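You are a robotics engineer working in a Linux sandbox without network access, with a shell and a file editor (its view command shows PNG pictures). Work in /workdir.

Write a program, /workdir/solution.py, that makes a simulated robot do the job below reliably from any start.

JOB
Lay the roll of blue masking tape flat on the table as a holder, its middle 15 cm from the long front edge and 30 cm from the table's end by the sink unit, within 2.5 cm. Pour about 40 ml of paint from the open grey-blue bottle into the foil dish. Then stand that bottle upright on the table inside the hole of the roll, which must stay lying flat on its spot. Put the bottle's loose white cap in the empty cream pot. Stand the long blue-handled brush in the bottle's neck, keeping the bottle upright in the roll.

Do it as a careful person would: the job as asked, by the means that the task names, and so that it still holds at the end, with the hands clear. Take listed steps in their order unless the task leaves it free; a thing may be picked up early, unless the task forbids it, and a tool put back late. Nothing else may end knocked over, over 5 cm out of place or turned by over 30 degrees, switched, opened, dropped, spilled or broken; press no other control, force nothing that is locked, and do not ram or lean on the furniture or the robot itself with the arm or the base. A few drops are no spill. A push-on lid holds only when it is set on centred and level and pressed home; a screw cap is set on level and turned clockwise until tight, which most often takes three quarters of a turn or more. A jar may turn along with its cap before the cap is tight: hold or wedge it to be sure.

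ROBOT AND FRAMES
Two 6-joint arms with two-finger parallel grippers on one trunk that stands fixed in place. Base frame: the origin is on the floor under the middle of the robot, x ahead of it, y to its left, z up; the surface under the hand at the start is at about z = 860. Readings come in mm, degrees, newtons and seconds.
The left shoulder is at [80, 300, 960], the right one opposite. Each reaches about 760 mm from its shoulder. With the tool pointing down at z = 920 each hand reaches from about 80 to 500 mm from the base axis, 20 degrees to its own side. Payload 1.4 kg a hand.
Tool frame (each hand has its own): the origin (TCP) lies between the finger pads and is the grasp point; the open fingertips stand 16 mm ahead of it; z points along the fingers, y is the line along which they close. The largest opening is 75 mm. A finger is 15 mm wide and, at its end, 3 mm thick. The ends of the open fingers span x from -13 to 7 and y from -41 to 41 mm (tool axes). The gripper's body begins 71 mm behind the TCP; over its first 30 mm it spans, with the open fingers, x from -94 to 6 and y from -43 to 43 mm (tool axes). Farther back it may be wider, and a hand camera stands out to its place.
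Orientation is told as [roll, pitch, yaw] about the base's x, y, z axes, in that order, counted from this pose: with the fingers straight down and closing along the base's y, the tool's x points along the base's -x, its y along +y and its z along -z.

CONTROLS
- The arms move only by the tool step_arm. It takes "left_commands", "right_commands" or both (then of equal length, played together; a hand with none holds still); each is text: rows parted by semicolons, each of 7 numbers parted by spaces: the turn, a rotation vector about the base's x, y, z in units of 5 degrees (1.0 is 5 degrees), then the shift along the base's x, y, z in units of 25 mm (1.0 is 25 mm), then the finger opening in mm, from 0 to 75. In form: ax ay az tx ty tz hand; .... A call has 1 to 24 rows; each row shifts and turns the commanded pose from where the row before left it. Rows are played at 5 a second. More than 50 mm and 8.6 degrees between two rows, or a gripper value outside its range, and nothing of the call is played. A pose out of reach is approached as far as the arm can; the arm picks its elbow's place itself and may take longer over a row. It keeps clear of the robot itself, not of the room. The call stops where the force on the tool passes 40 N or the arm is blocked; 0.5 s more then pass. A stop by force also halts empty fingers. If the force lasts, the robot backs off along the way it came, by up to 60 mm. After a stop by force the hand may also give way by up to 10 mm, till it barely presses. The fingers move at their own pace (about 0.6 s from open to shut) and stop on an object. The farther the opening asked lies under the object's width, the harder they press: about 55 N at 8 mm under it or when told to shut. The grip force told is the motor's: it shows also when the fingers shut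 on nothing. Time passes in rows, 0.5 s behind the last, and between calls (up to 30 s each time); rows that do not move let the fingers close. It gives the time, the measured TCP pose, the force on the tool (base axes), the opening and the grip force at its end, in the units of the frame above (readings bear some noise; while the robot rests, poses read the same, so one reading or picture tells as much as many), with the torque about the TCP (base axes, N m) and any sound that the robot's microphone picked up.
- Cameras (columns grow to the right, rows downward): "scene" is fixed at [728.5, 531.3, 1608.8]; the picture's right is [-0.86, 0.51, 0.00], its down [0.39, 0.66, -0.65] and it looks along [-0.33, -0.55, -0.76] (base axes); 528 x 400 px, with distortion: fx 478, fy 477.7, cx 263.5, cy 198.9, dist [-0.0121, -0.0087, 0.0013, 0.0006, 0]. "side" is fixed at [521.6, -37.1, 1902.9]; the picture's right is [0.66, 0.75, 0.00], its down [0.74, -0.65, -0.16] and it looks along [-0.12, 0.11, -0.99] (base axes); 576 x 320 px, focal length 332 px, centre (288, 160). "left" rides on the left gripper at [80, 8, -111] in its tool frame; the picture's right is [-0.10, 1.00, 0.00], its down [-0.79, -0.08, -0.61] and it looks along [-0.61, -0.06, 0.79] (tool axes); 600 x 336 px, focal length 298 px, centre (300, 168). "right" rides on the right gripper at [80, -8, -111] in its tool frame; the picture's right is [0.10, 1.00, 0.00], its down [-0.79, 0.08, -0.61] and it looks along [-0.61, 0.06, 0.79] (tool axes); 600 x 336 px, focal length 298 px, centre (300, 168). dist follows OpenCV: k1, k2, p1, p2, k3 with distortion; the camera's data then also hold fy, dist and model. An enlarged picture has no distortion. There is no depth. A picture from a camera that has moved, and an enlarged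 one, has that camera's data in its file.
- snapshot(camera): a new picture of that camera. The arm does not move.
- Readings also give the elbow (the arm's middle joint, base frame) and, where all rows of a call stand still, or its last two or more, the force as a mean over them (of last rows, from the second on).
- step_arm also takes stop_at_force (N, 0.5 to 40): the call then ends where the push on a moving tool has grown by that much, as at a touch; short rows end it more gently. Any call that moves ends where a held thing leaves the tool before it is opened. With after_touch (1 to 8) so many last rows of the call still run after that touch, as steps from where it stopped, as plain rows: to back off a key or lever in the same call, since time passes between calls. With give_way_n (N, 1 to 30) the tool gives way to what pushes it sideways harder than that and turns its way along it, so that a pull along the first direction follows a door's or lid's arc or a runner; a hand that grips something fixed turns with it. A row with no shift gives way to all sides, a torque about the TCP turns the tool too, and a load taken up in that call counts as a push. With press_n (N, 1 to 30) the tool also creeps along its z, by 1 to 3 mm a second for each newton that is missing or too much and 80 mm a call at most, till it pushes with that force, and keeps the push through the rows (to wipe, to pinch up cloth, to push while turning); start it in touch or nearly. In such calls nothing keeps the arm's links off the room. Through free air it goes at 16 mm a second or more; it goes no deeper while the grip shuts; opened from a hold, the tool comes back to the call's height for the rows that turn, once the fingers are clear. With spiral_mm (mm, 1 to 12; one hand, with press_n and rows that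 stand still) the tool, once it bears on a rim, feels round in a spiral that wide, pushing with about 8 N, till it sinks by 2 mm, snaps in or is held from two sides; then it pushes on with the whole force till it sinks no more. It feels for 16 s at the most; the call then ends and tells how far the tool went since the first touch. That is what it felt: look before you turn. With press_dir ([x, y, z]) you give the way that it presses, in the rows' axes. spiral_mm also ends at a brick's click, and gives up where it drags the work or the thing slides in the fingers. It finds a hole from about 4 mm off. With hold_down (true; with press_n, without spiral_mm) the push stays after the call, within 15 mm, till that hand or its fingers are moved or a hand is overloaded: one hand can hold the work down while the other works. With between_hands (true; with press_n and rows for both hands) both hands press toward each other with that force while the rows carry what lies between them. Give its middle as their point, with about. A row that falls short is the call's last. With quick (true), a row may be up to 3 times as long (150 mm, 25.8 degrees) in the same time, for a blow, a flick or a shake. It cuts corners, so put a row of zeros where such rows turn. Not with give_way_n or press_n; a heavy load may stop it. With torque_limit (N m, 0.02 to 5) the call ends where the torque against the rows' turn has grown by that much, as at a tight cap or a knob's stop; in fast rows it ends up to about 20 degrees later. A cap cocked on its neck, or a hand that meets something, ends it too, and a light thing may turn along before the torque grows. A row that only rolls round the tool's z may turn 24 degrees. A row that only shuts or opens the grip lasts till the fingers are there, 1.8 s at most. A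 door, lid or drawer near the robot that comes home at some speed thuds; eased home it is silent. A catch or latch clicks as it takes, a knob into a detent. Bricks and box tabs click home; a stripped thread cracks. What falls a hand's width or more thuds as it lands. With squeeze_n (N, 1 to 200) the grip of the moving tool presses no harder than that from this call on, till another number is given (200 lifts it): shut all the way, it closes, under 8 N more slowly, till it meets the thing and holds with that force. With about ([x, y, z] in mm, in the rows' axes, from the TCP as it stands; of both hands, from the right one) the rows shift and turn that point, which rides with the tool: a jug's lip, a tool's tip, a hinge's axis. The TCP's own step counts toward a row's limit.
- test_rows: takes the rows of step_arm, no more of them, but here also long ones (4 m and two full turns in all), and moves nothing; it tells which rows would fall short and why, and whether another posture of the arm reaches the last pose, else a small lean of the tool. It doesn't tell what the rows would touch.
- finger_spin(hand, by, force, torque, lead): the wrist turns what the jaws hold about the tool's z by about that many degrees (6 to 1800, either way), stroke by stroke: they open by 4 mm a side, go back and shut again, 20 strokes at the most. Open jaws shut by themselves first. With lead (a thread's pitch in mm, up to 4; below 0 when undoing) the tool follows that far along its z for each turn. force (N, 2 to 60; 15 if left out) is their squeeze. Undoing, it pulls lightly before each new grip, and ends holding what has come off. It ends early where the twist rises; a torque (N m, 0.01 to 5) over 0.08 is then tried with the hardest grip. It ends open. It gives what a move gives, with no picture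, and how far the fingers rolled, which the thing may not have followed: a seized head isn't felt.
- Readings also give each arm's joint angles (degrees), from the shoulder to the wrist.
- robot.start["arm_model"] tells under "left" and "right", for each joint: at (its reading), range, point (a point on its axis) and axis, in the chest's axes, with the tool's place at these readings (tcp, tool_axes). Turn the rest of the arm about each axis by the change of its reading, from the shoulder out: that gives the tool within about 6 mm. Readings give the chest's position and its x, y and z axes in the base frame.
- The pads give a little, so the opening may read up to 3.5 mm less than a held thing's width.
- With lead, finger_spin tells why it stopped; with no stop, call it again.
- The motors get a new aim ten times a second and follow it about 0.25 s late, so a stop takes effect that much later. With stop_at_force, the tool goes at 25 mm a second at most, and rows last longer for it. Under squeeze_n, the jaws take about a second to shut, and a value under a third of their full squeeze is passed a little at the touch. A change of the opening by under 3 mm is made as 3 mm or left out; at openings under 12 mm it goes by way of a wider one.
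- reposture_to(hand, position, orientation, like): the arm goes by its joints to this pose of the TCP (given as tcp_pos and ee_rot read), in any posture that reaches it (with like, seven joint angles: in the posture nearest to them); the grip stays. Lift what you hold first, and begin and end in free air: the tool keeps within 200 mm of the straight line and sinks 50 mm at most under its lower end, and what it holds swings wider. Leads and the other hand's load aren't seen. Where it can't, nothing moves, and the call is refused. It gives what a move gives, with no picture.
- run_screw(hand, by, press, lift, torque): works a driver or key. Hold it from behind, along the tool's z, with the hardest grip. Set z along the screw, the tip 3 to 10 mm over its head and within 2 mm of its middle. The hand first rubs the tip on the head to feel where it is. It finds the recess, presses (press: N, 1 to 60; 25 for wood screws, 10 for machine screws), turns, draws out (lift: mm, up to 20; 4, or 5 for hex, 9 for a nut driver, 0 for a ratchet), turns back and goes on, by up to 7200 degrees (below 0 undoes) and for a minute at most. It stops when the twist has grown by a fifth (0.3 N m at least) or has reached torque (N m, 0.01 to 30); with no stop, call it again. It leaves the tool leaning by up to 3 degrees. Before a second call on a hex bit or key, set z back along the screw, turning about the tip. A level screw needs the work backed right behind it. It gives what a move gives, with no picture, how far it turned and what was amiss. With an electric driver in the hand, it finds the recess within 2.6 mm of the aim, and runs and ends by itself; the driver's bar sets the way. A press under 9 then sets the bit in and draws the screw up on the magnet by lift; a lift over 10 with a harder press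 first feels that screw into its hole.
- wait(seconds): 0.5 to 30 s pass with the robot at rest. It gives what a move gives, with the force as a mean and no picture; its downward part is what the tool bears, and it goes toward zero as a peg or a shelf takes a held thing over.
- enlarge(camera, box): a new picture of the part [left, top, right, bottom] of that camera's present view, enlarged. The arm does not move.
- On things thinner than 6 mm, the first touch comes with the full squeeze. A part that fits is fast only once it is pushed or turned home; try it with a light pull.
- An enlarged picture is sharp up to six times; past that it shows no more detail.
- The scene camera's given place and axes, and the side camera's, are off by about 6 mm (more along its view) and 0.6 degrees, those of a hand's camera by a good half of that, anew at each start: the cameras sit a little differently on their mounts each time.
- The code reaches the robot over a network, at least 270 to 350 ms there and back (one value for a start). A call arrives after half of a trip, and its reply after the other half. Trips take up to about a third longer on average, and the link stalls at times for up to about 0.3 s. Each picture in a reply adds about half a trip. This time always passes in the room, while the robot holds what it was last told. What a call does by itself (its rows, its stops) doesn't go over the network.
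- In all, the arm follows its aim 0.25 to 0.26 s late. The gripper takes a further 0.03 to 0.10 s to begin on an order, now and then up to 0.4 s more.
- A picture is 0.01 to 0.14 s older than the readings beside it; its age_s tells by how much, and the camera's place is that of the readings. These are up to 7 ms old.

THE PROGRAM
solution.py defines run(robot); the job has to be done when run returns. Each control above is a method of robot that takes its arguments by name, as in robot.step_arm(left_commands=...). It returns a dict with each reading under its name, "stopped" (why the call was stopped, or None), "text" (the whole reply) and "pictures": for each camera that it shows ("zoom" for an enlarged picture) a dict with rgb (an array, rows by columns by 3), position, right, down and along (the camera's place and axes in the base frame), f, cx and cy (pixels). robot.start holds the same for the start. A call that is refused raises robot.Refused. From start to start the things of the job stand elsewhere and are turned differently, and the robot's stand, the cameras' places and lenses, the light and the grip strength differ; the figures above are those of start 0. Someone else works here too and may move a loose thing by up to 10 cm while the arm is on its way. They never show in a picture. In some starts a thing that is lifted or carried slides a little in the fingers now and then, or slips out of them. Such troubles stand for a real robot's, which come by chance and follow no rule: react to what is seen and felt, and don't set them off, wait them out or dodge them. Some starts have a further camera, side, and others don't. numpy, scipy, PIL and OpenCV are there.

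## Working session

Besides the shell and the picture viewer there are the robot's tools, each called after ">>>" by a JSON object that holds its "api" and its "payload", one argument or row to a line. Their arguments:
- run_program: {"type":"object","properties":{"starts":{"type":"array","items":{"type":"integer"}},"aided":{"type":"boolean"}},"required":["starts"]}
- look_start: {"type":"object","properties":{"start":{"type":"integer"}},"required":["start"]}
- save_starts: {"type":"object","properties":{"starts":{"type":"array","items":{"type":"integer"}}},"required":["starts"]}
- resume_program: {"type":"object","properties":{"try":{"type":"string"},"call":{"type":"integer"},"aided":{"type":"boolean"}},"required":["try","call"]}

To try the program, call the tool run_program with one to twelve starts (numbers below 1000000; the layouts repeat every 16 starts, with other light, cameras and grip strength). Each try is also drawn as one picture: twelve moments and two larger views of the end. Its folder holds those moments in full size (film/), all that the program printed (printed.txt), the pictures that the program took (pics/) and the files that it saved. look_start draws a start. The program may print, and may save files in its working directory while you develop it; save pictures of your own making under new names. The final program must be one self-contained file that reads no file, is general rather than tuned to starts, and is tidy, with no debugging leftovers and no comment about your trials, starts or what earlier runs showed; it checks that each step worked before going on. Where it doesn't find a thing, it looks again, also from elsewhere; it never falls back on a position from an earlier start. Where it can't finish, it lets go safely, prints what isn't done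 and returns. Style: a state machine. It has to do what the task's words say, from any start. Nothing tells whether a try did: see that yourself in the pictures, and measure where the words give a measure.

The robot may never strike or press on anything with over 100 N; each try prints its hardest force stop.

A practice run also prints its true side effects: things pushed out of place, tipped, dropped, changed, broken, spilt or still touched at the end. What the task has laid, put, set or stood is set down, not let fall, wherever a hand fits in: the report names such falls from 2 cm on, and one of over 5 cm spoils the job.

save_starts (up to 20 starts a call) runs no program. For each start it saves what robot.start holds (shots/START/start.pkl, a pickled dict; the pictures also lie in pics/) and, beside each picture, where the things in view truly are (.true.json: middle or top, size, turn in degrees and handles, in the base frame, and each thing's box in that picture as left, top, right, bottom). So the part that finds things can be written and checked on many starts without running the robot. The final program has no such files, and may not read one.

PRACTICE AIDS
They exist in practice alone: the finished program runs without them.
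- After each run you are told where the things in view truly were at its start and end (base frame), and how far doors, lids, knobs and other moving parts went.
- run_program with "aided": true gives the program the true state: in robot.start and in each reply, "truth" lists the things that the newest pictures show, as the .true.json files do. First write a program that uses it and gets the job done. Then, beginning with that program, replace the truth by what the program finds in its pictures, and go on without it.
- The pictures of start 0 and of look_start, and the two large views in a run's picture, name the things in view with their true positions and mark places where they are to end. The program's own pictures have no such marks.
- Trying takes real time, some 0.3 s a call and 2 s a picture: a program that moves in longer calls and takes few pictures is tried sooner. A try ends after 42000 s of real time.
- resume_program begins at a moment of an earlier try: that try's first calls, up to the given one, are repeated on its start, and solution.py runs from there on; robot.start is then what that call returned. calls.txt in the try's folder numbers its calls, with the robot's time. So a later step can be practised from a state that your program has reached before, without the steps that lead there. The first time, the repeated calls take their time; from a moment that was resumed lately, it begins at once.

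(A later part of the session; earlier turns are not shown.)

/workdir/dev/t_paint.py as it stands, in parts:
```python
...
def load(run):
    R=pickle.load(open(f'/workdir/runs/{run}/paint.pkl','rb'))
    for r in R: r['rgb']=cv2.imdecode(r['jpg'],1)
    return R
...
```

```bash
cd /workdir/dev; cat > t_strips5.py <<'EOF'
import pickle,cv2,numpy as np,sys
np.set_printoptions(precision=2,suppress=True,linewidth=200)
D=pickle.load(open('s1.pkl','rb'))+pickle.load(open('s2.pkl','rb'))
prof=np.array([(1.7, 0), (3.2, 55), (4.2, 110), (4.5, 135), (3.5, 166)])
al=np.arange(-120,346.)[::2]
S=np.arange(-90,91,2.)
def match(d):
    """unexplained squared width for each hypothesis, over one fixed set of rows"""
    w=d['blue'][::2,8:-8].sum(1)/255*.5; v=d['vis'][::2,16:-16].all(1)
    v=v&(w<15)
    Z=np.array([al-S[:,None],166-al+S[:,None]]); due=2*np.interp(Z,prof[:,1],prof[:,0],0,0)
    on=(due>0)*1.0
    B=np.stack([due,on],-1)[:,:,v]; y=w[v]
    # width = gain*due + blur*on, with priors gain~1, blur~0
    P=np.diag([GA,BL]); A=np.swapaxes(B,-1,-2)@B+P; co=np.linalg.solve(A,(np.swapaxes(B,-1,-2)@y+P@[1,0])[...,None])
    r=(B@co)[...,0]-y; cost=np.minimum(r**2,CAP).sum(-1)+((co[...,0]-[1,0])**2@[GA,BL])
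    return cost,(on[:,:,v].sum(-1)/83)
GA,BL,CAP=2000.,2.,16.
bad=lambda d:d['run'][-3:] in('195','206')
for d in D:
    c,sh=match(d); k=np.unravel_index(c.argmin(),c.shape); cur=c[0,np.abs(S)<=10].min()
    d['k']=k; d['gain']=cur-c[k]; d['best']=c[k]; d['sh']=sh[k]; d['flipm']=c[1-k[0]].min()-c[k]; d['sh0']=sh[0,45]
G=[d for d in D if not bad(d)]
print('false alarms'); 
for d in sorted(G,key=lambda d:-d['gain'])[:22]: print(d['run'][-3:],d['n'],'flip',d['k'][0],'shift',S[d['k'][1]],'gain',round(d['gain']),'best',round(d['best']),'flipm',round(d['flipm']),'sh',d['sh'].round(2),d['sh0'].round(2),'res',d['res'][200].round(1),'held',d['held'],'err',round(d['err']))
print('flip margin when share>.7',np.percentile([d['flipm'] for d in G if d['sh0']>.7],[0,1,5,20,50]),'best',np.percentile([d['best'] for d in G if d['sh0']>.7],[50,80,95,100]))
for run in('195','206'): print(run,' '.join(f"p{d['n']}:{'F' if d['k'][0] else ''}{S[d['k'][1]]:.0f}/g{d['gain']:.0f}/b{d['best']:.0f}/s{d['sh']:.1f}" for d in D if d['run'][-3:]==run))
EOF
python t_strips5.py
```

```text
false alarms
160 64 flip 0 shift 56.0 gain 277 best 431 flipm 76 sh 0.61 0.87 res 0.6 held False err 6
193 16 flip 0 shift 50.0 gain 156 best 42 flipm 137 sh 0.7 1.0 res 0.4 held False err 27
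193 16 flip 0 shift 46.0 gain 131 best 27 flipm 151 sh 0.67 0.95 res 0.4 held False err 19
160 8 flip 0 shift 24.0 gain 127 best 114 flipm 396 sh 0.94 1.01 res 0.4 held False err 4
198 76 flip 1 shift -2.0 gain 108 best 127 flipm 69 sh 0.52 0.51 res 1.0 held True err 11
182 92 flip 1 shift -4.0 gain 98 best 134 flipm 70 sh 0.52 0.49 res 1.0 held True err 10
197 15 flip 0 shift 88.0 gain 74 best 22 flipm 55 sh 0.23 0.76 res 0.5 held False err 11
185 74 flip 0 shift 68.0 gain 73 best 276 flipm 1 sh 0.69 1.01 res 1.5 held False err 7
164 85 flip 1 shift 0.0 gain 63 best 137 flipm 63 sh 0.47 0.47 res 1.0 held True err 2
160 8 flip 0 shift 14.0 gain 62 best 65 flipm 352 sh 0.84 0.89 res 0.8 held False err 10
196 78 flip 1 shift 2.0 gain 50 best 131 flipm 50 sh 0.46 0.47 res 1.0 held True err 5
183 89 flip 0 shift -14.0 gain 49 best 282 flipm 467 sh 0.83 0.83 res 2.2 held True err 16
160 94 flip 1 shift -10.0 gain 44 best 357 flipm 44 sh 0.54 0.48 res 1.0 held True err 11
203 74 flip 1 shift -4.0 gain 44 best 225 flipm 44 sh 0.52 0.49 res 1.0 held True err 7
160 8 flip 0 shift 18.0 gain 43 best 139 flipm 406 sh 0.96 1.01 res 0.4 held False err 25
183 93 flip 1 shift 4.0 gain 42 best 338 flipm 42 sh 0.45 0.47 res 1.0 held True err 5
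193 16 flip 0 shift 38.0 gain 42 best 14 flipm 20 sh 0.17 0.4 res 0.5 held False err 19
160 23 flip 0 shift 28.0 gain 41 best 129 flipm 114 sh 0.82 0.99 res 0.6 held False err 9
192 78 flip 1 shift -2.0 gain 38 best 375 flipm 38 sh 0.49 0.48 res 1.0 held True err 9
193 16 flip 0 shift 14.0 gain 36 best 354 flipm 217 sh 1.01 1.01 res 0.6 held False err 19
162 23 flip 0 shift 44.0 gain 36 best 128 flipm 81 sh 0.78 0.94 res 0.6 held False err 11
160 10 flip 0 shift 14.0 gain 33 best 9 flipm 402 sh 0.87 0.95 res 0.7 held False err 9
flip margin when share>.7 [  1.19   7.35 132.31 332.06 424.97] best [ 77.36 132.99 211.89 511.69]
195 p8:F-4/g516/b235/s0.8 p8:F0/g512/b221/s0.8 p8:F0/g150/b14/s0.5 p10:F2/g69/b15/s0.5 p15:F-14/g34/b204/s0.3 p17:F4/g146/b30/s0.5 p21:F-14/g201/b106/s0.5 p23:F-8/g150/b120/s0.5 p57:F-22/g88/b31/s0.2 p59:F2/g525/b231/s1.0 p67:F2/g513/b50/s0.8 p68:F-4/g638/b144/s0.9 p69:F2/g680/b251/s1.0 p70:F2/g23/b4/s0.3 p71:F0/g17/b13/s0.3 p72:F4/g331/b38/s1.0 p73:F8/g153/b60/s0.6 p74:F16/g154/b97/s0.6 p75:F-28/g52/b2/s0.3 p77:F0/g501/b22/s0.8 p79:F0/g317/b81/s0.8 p80:F0/g398/b118/s0.8 p91:-8/g0/b87/s0.7 p91:0/g0/b77/s0.7 p91:-2/g0/b94/s0.4 p91:-6/g0/b106/s0.8 p92:-18/g1/b24/s0.5 p94:8/g0/b11/s0.4 p96:12/g0/b15/s0.4 p97:F-4/g20/b48/s0.4 p99:F-8/g28/b42/s0.4 p101:F-8/g22/b36/s0.4 p103:F-6/g19/b38/s0.4
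206 p8:F8/g521/b79/s0.8 p8:F-2/g435/b112/s0.9 p8:F8/g516/b90/s0.9 p10:F4/g601/b142/s1.0 p17:F6/g574/b154/s1.0 p23:F-16/g134/b95/s0.6 p56:F6/g580/b301/s1.0 p64:F4/g635/b131/s1.0 p65:F-2/g586/b153/s0.9 p66:F-8/g644/b91/s0.9 p67:F4/g28/b16/s0.2 p69:F6/g231/b97/s1.0 p70:F6/g147/b54/s0.6 p71:F28/g212/b135/s0.5 p72:F-26/g63/b9/s0.3 p72:F42/g44/b18/s0.4 p73:F46/g36/b15/s0.4 p75:F50/g644/b233/s1.0 p76:F54/g166/b94/s0.3 p77:F42/g175/b121/s0.4 p78:-48/g55/b25/s0.3 p80:F62/g552/b69/s1.0 p82:F70/g514/b125/s1.0 p82:F8/g362/b499/s1.0 p83:F-8/g24/b7/s0.3 p84:F-22/g51/b1/s0.3 p85:-40/g114/b129/s0.5 p86:F-12/g360/b147/s0.7 p87:F-14/g604/b313/s1.0 p88:F-30/g613/b245/s0.9 p89:F-18/g584/b193/s0.8 p90:F-14/g61/b2/s0.3 p92:F-8/g549/b246/s0.8 p92:F82/g495/b672/s1.0 p98:F14/g233/b118/s0.7
```

```bash
cd /workdir/dev; cat > t_strips6.py <<'EOF'
import pickle,cv2,numpy as np,sys
D=pickle.load(open('s1.pkl','rb'))+pickle.load(open('s2.pkl','rb'))
prof=np.array([(1.7, 0), (3.2, 55), (4.2, 110), (4.5, 135), (3.5, 166)])
al=np.arange(-120,346.)[::2]
S=np.arange(-90,91,2.)
due=2*np.interp(np.array([al-S[:,None],166-al+S[:,None]]),prof[:,1],prof[:,0],0,0)
def match(d,mode):
    w=d['blue'][::2,8:-8].sum(1)/255*.5; v=d['vis'][::2,16:-16].all(1)&(w<15)
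    on=(due>0)&v; r=(w-due)*v
    if mode==1: r=r-on*np.clip((r*on).sum(-1,keepdims=True)/(on.sum(-1,keepdims=True)+2),-2,4)
    if mode==0: r=r-on*0.7
    return np.minimum(r**2,16).sum(-1)
bad=lambda d:d['run'][-3:] in('195','206')
for mode in (0,1):
  for d in D:
    c=match(d,mode); k=np.unravel_index(c.argmin(),c.shape); d['k']=k; d['gain']=c[0,np.abs(S)<=6].min()-c[k]
  print(mode,'false',' '.join(f"{d['run'][-3:]}p{d['n']}:{'F' if d['k'][0] else ''}{S[d['k'][1]]:.0f}/{d['gain']:.0f}" for d in sorted([d for d in D if not bad(d)],key=lambda d:-d['gain'])[:10]))
  for run in('195','206'): print(run,' '.join(f"p{d['n']}:{'F' if d['k'][0] else ''}{S[d['k'][1]]:.0f}/{d['gain']:.0f}" for d in D if d['run'][-3:]==run and d['gain']>100))
EOF
python t_strips6.py; grep -n -B8 -A6 "not in plain" ../runs/020_start200/out.txt | cut -c1-170; grep -l "Warning" ../runs/020*/printed.txt
```

```text
0 false 162p23:70/773 197p15:90/766 185p74:72/705 193p76:90/680 177p75:90/634 193p16:54/557 193p16:48/497 198p15:90/457 193p16:48/452 198p8:54/449
195 p8:F-6/460 p8:F0/480 p8:F8/184 p10:F4/100 p15:F-16/391 p17:F4/196 p21:F-14/291 p23:F-6/107 p57:F-20/300 p59:F-10/530 p67:F0/421 p68:F-6/610 p69:F-20/557 p70:F2/137 p72:F4/354 p75:F-32/132 p77:F-2/547 p79:F0/500 p80:F0/523 p91:F2/132 p97:F-16/378 p99:F-18/419 p101:F-16/420 p103:F-16/390
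206 p8:F8/545 p8:F-2/289 p8:F10/522 p10:F8/574 p17:F8/557 p23:-78/378 p56:F8/551 p64:F6/593 p65:F-4/680 p66:F-16/689 p67:F4/198 p69:F6/229 p71:F30/148 p72:F-24/123 p75:F50/534 p76:F54/235 p77:40/268 p80:F58/603 p82:F58/559 p82:F32/400 p83:-58/140 p84:F-38/246 p85:-40/236 p86:-16/100 p87:-42/211 p88:F-30/622 p89:F-18/612 p90:F-20/122 p92:F-8/625 p92:F80/540 p98:F16/232
1 false 197p15:90/707 177p75:90/379 193p76:F90/319 160p64:56/307 197p8:72/239 160p8:24/225 182p15:48/214 193p16:50/190 162p23:40/164 193p16:46/159
195 p8:F-4/486 p8:F0/483 p8:F-54/160 p15:F-14/143 p17:F4/139 p21:F-14/226 p23:F-8/202 p57:F-22/155 p59:F2/582 p67:F2/525 p68:F-4/680 p69:F2/743 p72:F4/355 p73:F8/152 p74:F16/173 p77:F0/524 p79:F0/315 p80:F0/402 p97:F-4/218 p99:F-8/235 p101:F-8/200 p103:F-6/203
206 p8:F8/551 p8:F-2/456 p8:F8/548 p10:F4/609 p17:F6/582 p23:F-16/147 p56:F4/587 p64:F4/642 p65:F-2/620 p66:F-8/658 p69:F6/236 p70:F6/148 p71:F28/227 p75:F50/690 p76:F54/186 p77:F42/191 p80:F62/562 p82:F70/521 p82:F8/387 p85:-40/117 p86:F-14/418 p87:F-14/643 p88:F-30/615 p89:F-18/610 p92:F-8/603 p92:F82/504 p98:F14/244
102-      fit p22 l bottle  ok  q=0.60 c=0.63 o=0.57 sh=0.73 m=1.4 d=279 [ 630.1 -202.6  984.2] ('err', array([-6.9, -2.6,  0.2]))
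103-   [82 t=220 w=338] travel cpu=0.0 ('left', 'at [446. -58. 975.] tilt 50 az -42', [-44.0, 22.0, 91.0, 14.0, 90.0, 6.0])
104-      fit p23 l dish    ok  q=0.48 c=0.68 o=0.34 sh=0.91 m=5.2 d=397 [ 635.4 -216.9  874.4] ('err', array([-7.6,  1.1,  2.4]))
105-      fit p23 l bottle  BAD q=0.22 c=0.23 o=0.41 sh=0.28 m=4.9 d=369 [ 630.  -202.4  984.2] ('err', array([-7. , -2.4, -0.8]))
106-      fit p23 l pot     ok  q=0.49 c=0.43 o=0.55 sh=1.00 m=2.3 d=362 [676.7 -88.4 892.4] ('err', array([-10.3,   1.6,   2.4]))
107-      fit p23 l brush   ok  q=0.67 c=0.81 o=0.55 sh=1.00 m=0.9 d=472 [ 578.4 -358.7  867.9] ('err', array([-7.6,  0.3,  2.9]))
108-      fit p24 l dish    ok  q=0.51 c=0.66 o=0.40 sh=0.84 m=1.7 d=399 [ 635.4 -216.7  874.3] ('err', array([-7.6,  1.3,  2.3]))
109-      paint t=228.3 angle=44.7 ml=0.0 share=0.21
110:Setback while trying to pour the paint into the dish: the dish is not in plain view
111-   [90 t=240 w=485] grip cpu=0.0 (49.0, 'at [ 629. -197.  991.] tilt 70 az 19')
112-   [90 t=240 w=485] recover cpu=0.1 
113-   [91 t=245 w=492] travel cpu=0.0 ('left', 'at [ 517.  -41. 1092.] tilt 50 az -41', [-40.0, 31.0, 53.0, 41.0, 92.0, 68.0])
114-      fit p25 l bottle  ok  q=0.51 c=0.57 o=0.47 sh=0.75 m=1.0 d=357 [ 630.7 -203.7  979.1] ('err', array([-6.3, -0.7,  1.1]))
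115-   [92 t=245 w=495] sits_well cpu=0.6 (True, array([ 0.5, -1.1, -1.2, -5.3,  6.5, -1.1]))
116-   [94 t=253 w=510] travel cpu=0.0 ('left', 'at [ 300.  300. 1070.] tilt 15 az 0', [0.0, -8.0, 90.0, 79.0, 91.0, 7.0])
```

```bash
cd /workdir/dev && wc -l parts/*.py && cat parts/60_scene.py
```

```text
   125 parts/10_geometry.py
    94 parts/20_belief.py
    89 parts/30_kinematics.py
   224 parts/40_things.py
   291 parts/50_vision.py
   221 parts/55_arm.py
   235 parts/60_scene.py
   131 parts/65_planner.py
   154 parts/70_grips.py
   313 parts/75_worker.py
   266 parts/90_job.py
  2143 total
# ----------------------------------------------------------------------------------------------------
# Finding and following the things and the table's corner
# ----------------------------------------------------------------------------------------------------

# The least quality of a fit: where it is expected, when it is sought, to rule out a better one, when it isn't sought.
CONFIRMED, FOUND, SURE, PLAIN = 0.33, 0.45, 0.55, 0.62
IN_HAND_SIGMA = np.array([1.5, 1.5, 0, 1.5, 1.5, 2.0])
ROUGH = np.diag(np.square([2.0, 2.0, 2.0, 5.0, 5.0, 5.0]))
REACH = 740.0
TAPE_SPOT = np.array([150.0, -300.0, 0.0])     # from the table's corner: in from the front edge, and along it

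# Where a thing rests in the vessel that it is meant for, and how surely.
BERTHS = {"cap": ("pot", shift(4 * Z), [0, 0, 0, 8, 8, 1]),
          "brush": ("bottle", shift(229 * Z) @ turn(X, 180.0), [6, 6, 0, 12, 12, 4])}

# The thick paint spreads over the dish's floor as a round pool of even depth; after that it rises up the wall.
DISH_FLOOR, DISH_FLARE = 42.0, 0.75
POOL_DEPTH, POOL_CROWN = 5.3, 0.5      # the crown is how far the pool stands over its edge on the wall
POOL_POINTS = vector(*grid(np.arange(-44, 44.1, 1.5), np.arange(-44, 44.1, 1.5)), 0.8 * POOL_DEPTH)
POOL_POINTS = POOL_POINTS[length(POOL_POINTS) < 44]
POOL_CENTRES = vector(*grid(np.arange(-21, 22, 3), np.arange(-21, 22, 3)), 0.8 * POOL_DEPTH)
POOL_LEVELS = np.arange(POOL_DEPTH, 20, 0.1)


class Scene:
    def __init__(self, belief, arms):
        self.belief, self.arms = belief, arms
        self.top = TableTop(belief)
        self.things = {name: Thing(belief, name, shape) for name, shape in SHAPES.items()}
        self.corner = Body(belief, "corner", TABLE_WIRE)     # x runs in from the front edge, y out over the sink end
        spots = vector(*grid(np.arange(250, 800, 4), np.arange(-700, 700, 4)), 0)
        self.spots = spots[np.min([length((spots - arm.chain.root)[:, :2]) for arm in arms], 0) < REACH]

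    def others(self, *things):
        return [thing for thing in self.things.values() if thing.known and thing not in things]

    def visibility(self, view, thing=None):
        """A test of which points a view shows, past the other things and the other arm."""
        eye = origin(view.pose())
        blockers = [(other.shape, inverse(other.pose())) for other in self.others(thing)]
        balls = np.vstack([arm.bulk(load=False) for arm in self.arms if arm is not view.arm])

        def visible(points):
            result = shadowed(points, eye, balls, 0)
            for shape, back in blockers:
                local, local_eye = place(back, points), place(back, eye[None])[0]
                near = length(np.cross(unit(local - local_eye), shape.height / 2 * Z - local_eye)) < shape.size / 2 + 2
                if near.any():
                    result[near] |= shape.covers(local[near], local_eye)
            return view.shows(points) & ~result

        return visible

    def prior(self, view, body):
        """How the belief's errors move a body in a view, and the spread that they and the fit's own give."""
        view.arm.fade_play(view.q)
        frame, middle, floor = body.pose(), body.middle, body.shape.floor
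        jacobian = self.belief.jacobian(body.errors(frame)) - self.belief.jacobian(view.errors(frame))
        sight = middle - origin(view.pose())
        facing = shift(middle) @ turn(Z, bearing(sight)) @ turn(Y, np.degrees(np.arccos(unit(sight)[2])))
        root = adjoint(facing, frame) * [floor[0], floor[0], floor[0] / 2, floor[1], floor[1], floor[2] * length(sight)]
        return jacobian, jacobian @ self.belief.covariance @ jacobian.T + root @ root.T

    def follow(self, view, body, search=None, visible=None, slack=np.zeros(6)):
        """Fits a body where it is expected, give or take some slack, and takes the fit in if it is a good one."""
        jacobian, spread = self.prior(view, body)
        spread += np.diag(np.square(slack))
        fit = Fit(view, body.shape, body.pose(), spread, visible or self.visibility(view, body))
        fit.run(spread if search is None else search)
        fit.good = fit.quality > CONFIRMED and fit.twist @ np.linalg.solve(spread, fit.twist) < 30
        if fit.good:
            self.belief.loosen(body.name, slack)
            self.belief.update(jacobian, spread, fit.twist, fit.information)
        return fit

    def follow_load(self, view, thing):
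        """Finds how a held thing sits by now: as it did, or slid or sunk in the fingers.  Tells whether it is seen."""
        fit = self.follow(view, thing, slack=0.7 * IN_HAND_SIGMA)
        if fit.good and fit.quality > SURE:
            return True
        spread, visible = self.prior(view, thing)[1], self.visibility(view, thing)
        most_sunk = min(thing.outline()[:, 2].min() - self.top.height, np.ptp(thing.outline()[:, 2]) / 2)
        guesses = [(shift(-sunk * Z) @ thing.pose(), spread + np.diag(np.square(slide * IN_HAND_SIGMA)))
                   for sunk in np.arange(0, max(most_sunk, 0) + 3, 12) for slide in (3.0, 7.0)]
        fits = [Fit(view, thing.shape, guess, search, visible).run(search) for guess, search in guesses]
        best = max(fits, key=attrgetter("quality"))
        if best.quality < max(FOUND, fit.good * (fit.quality + 0.08)):
            return fit.good
        thing.attach(thing.carrier, inverse(thing.carrier.pose()) @ best.pose, 3 * IN_HAND_SIGMA)
        return self.follow(view, thing).good

    def check_mount(self, view):
        """Learns from the open fingers in a picture how the camera sits on the hand."""
        fingers = Body(self.belief, "fingers", finger_wire(view.arm.gap))
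        fingers.attach(view.arm, np.eye(4), np.zeros(6))
        return self.follow(view, fingers, visible=lambda points: view.shows(points, past_fingers=False))

    def find_corner(self, views):
        """Finds the table's front edge and its sink end as the lines on its top that the views agree on."""
        def support(frames, line):
            """By frame, the mean edge agreement along a line; the frames' last index steps across the line."""
            total, count = 0, 0
            for view in views:
                seen = view.shows(place(frames.reshape(-1, 4, 4), line).reshape(-1, 3)).reshape(frames.shape[:-2] + (-1,))
                layer = view.layer(1)
                pixels, normals = view.edge_pixels(inverse(view.pose()) @ frames, line, unit(line[-1] - line[0]))
                total = total + maximum_filter1d(np.sum(layer.agreement(layer.outlines, pixels, normals) * seen, -1), 5)
                count = count + maximum_filter1d(seen.sum(-1), 5)
            return total / (count + 20)

        inner = min(thing.middle[0] for thing in self.others())
        yaws, steps = np.arange(-6, 6.1, 0.75)[:, None], np.arange(0, 400, 2.0)
        frames = self.top.pose() @ shift(vector(inner + 30 - steps, 0, 0)) @ turn(Z, yaws) @ shift(400 * Y)
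        scores = support(frames, FRONT_EDGE[:65])
        front = frames[np.unravel_index(scores.argmax(), scores.shape)]
        inner = max(place(inverse(front), thing.middle[None])[0, 1] for thing in self.others())
        frames = front @ shift((inner + 1.5 * steps[:, None]) * Y)
        end_scores = support(frames, END_EDGE)
        if min(scores.max(), end_scores.max()) > 0.22:
            corner = inverse(self.top.pose()) @ frames[end_scores.argmax()]
            self.corner.attach(self.top, corner, [0, 0, 0.6, 5, 5, 0])
            for view in views:
                self.follow(view, self.corner)

    def appraise(self, view, thing, guess):
        """The quality and the resting pose of a thing's fit near a guess, whatever is believed of it."""
        fit = Fit(view, thing.shape, self.top.pose() @ guess, 4 * ROUGH, self.visibility(view, thing)).run(ROUGH)
        eye, axis = origin(view.pose()), np.array([0 * Z, thing.shape.height * Z])
        ends, heights = place(fit.pose, axis), place(self.top.pose() @ guess, axis)[:, 2:]
        ends = eye + (ends - eye) * (heights - eye[2]) / (ends[:, 2:] - eye[2])
        return fit.quality, thing.resting_pose(ends.mean(0), bearing(ends[1] - ends[0]))

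    def candidates(self, view, thing, near=None):
        """(quality, resting pose) of the places in a view that look like a thing, the best first."""
        spots = self.spots if near is None else self.spots[length((self.spots - near)[:, :2]) < 180]
        result = []
        for guess in likely_poses(view, thing, self.top, spots, 4):
            ways = [guess, guess @ END_FOR_END] if thing.shape.lying else [guess]
            result.append(max((self.appraise(view, thing, way) for way in ways), key=itemgetter(0)))
        return sorted(result, key=itemgetter(0), reverse=True)

    def adopt(self, view, thing, offset):
        thing.rest(self.top, offset, 25.0)
        return self.follow(view, thing, ROUGH)

    def discover(self, view, thing, least=FOUND):
        """Searches a view for a thing that is not where it was."""
        found = self.candidates(view, thing, thing.middle)
        return bool(found) and found[0][0] > least and self.adopt(view, thing, found[0][1]).good

    def review(self, view, wanted=None):
        """Brings up to date what a view shows, searching for what has plainly gone.  Gives the things seen."""
        if view.arm.gap > 20 and not view.arm.load:
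            self.check_mount(view)
        things = sorted(self.others(), key=lambda thing: thing is not wanted)
        fits = {thing: self.follow(view, thing) for thing in things}
        seen = {thing for thing in things if fits[thing].good}
        for thing in things:
            gone = fits[thing].share > 0.7 and fits[thing].quality < 0.2
            if thing not in seen and thing.carrier is self.top and (gone or thing is wanted):
                if self.discover(view, thing, FOUND if thing is wanted else PLAIN):
                    seen.add(thing)
        return seen

    def survey(self, views, sought):
        """Places some things where most views agree on them, and fits all in every view.  Gives those placed."""
        placed = []
        for thing in sought:
            found = [(quality, offset, view) for view in views for quality, offset in self.candidates(view, thing)]
            if found:
                middles = place(np.array([offset for _, offset, _ in found]), thing.shape.height / 2 * Z[None])[:, 0]
                qualities = np.array([quality for quality, _, _ in found])
                support = (length(middles[:, None] - middles) < 45) @ qualities ** 3 + qualities
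                quality, offset, view = found[np.argmax(support * (qualities > FOUND))]
                if quality > FOUND:
                    self.adopt(view, thing, offset)
                    placed.append(thing)
        for view in views:
            for thing in self.others():
                self.follow(view, thing)
        return placed

    def let_fall(self, thing, sigma):
        """Takes it that a thing which has left a hand rests right under it: on the table, or in what it is meant for."""
        offset = thing.resting_pose(thing.middle, bearing(axis_of(thing.pose(), 2)))
        thing.rest(self.top, offset, sigma)
        if thing.name in BERTHS:
            vessel, offset, sigma = BERTHS[thing.name]
            if self.things[vessel].distance(thing.middle) < 0:
                thing.attach(self.things[vessel], offset, sigma)

    def shows_cap_in_pot(self, view):
        """Whether a good part of the pot's opening is much less yellow than the rest."""
        pot = self.things["pot"]
        points = vector(*grid(np.arange(-29, 30), np.arange(-29, 30)), pot.shape.height)
        points = place(pot.pose(), points[length(points[:, :2]) < 29])
        pixels = view.project(place(inverse(view.pose()), points[view.shows(points)]))
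        if len(pixels) < len(points) / 2:
            return False
        _, green, blue = view.layer(1).read(blur(view.layer(1).rgb, 1.5), pixels).T
        yellow = np.log((green + 10) / (blue + 10))
        return np.mean(yellow < np.median(yellow) - 0.16) > 0.03

    def paint(self, view):
        """The millilitres of paint in the dish, and the share of its floor that is in view."""
        dish = self.things["dish"]
        eye, visible = origin(inverse(dish.pose()) @ view.pose()), self.visibility(view, dish)

        def votes(points, cue):
            """For points in the dish's frame: 1 where they look painted, -1 where bare, 0 where they are hidden."""
            at_rim = points + (eye - points) * (dish.shape.height - points[:, 2:]) / (eye - points)[:, 2:]
            points = place(dish.pose(), points)
            painted = view.layer(1).colour(view.project(place(inverse(view.pose()), points)), cue)
            return (2 * painted - 0.99) * (visible(points) & (length(at_rim[:, :2]) < dish.shape.radius - 9))

        floor = votes(POOL_POINTS, PAINT)
        pools = np.cumsum(floor[np.argsort(cdist(POOL_CENTRES, POOL_POINTS))], 1)
        covered = pools.max(0).argmax() / (len(floor) - 1)
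        edges = POOL_LEVELS[:, None, None] - POOL_CROWN
        far_wall = (DISH_FLOOR + DISH_FLARE * edges) * heading(bearing(-eye) + np.arange(-45, 45.5)) + edges * Z
        wall = sum(votes(far_wall.reshape(-1, 3), cue) for cue in (PAINT, BLUE))
        level = np.cumsum(wall.reshape(len(edges), -1).sum(1)).argmax()
        volumes = np.pi / 3000 * ((DISH_FLOOR + DISH_FLARE * POOL_LEVELS) ** 3 - DISH_FLOOR ** 3) / DISH_FLARE
        bare = (1 - covered) * ramp(POOL_LEVELS[level] - POOL_DEPTH, 2.0, 0.5)
        return volumes[level] - bare * volumes[0], np.mean(floor != 0)


def shadowed(points, eye, balls, margin):
    """Whether a ball lies on the sight line before each point, from an eye or from each of a stack of eyes."""
    rays, to_balls = points - eye[..., None, :], balls[:, :3] - eye[..., None, :]
    along = unit(rays) @ np.swapaxes(to_balls, -1, -2)
    aside = np.sum(to_balls ** 2, -1)[..., None, :] - along ** 2
    return np.any((aside < (balls[:, 3] + margin) ** 2) & (along > 0) & (along < length(rays)[..., None]), -1)
```

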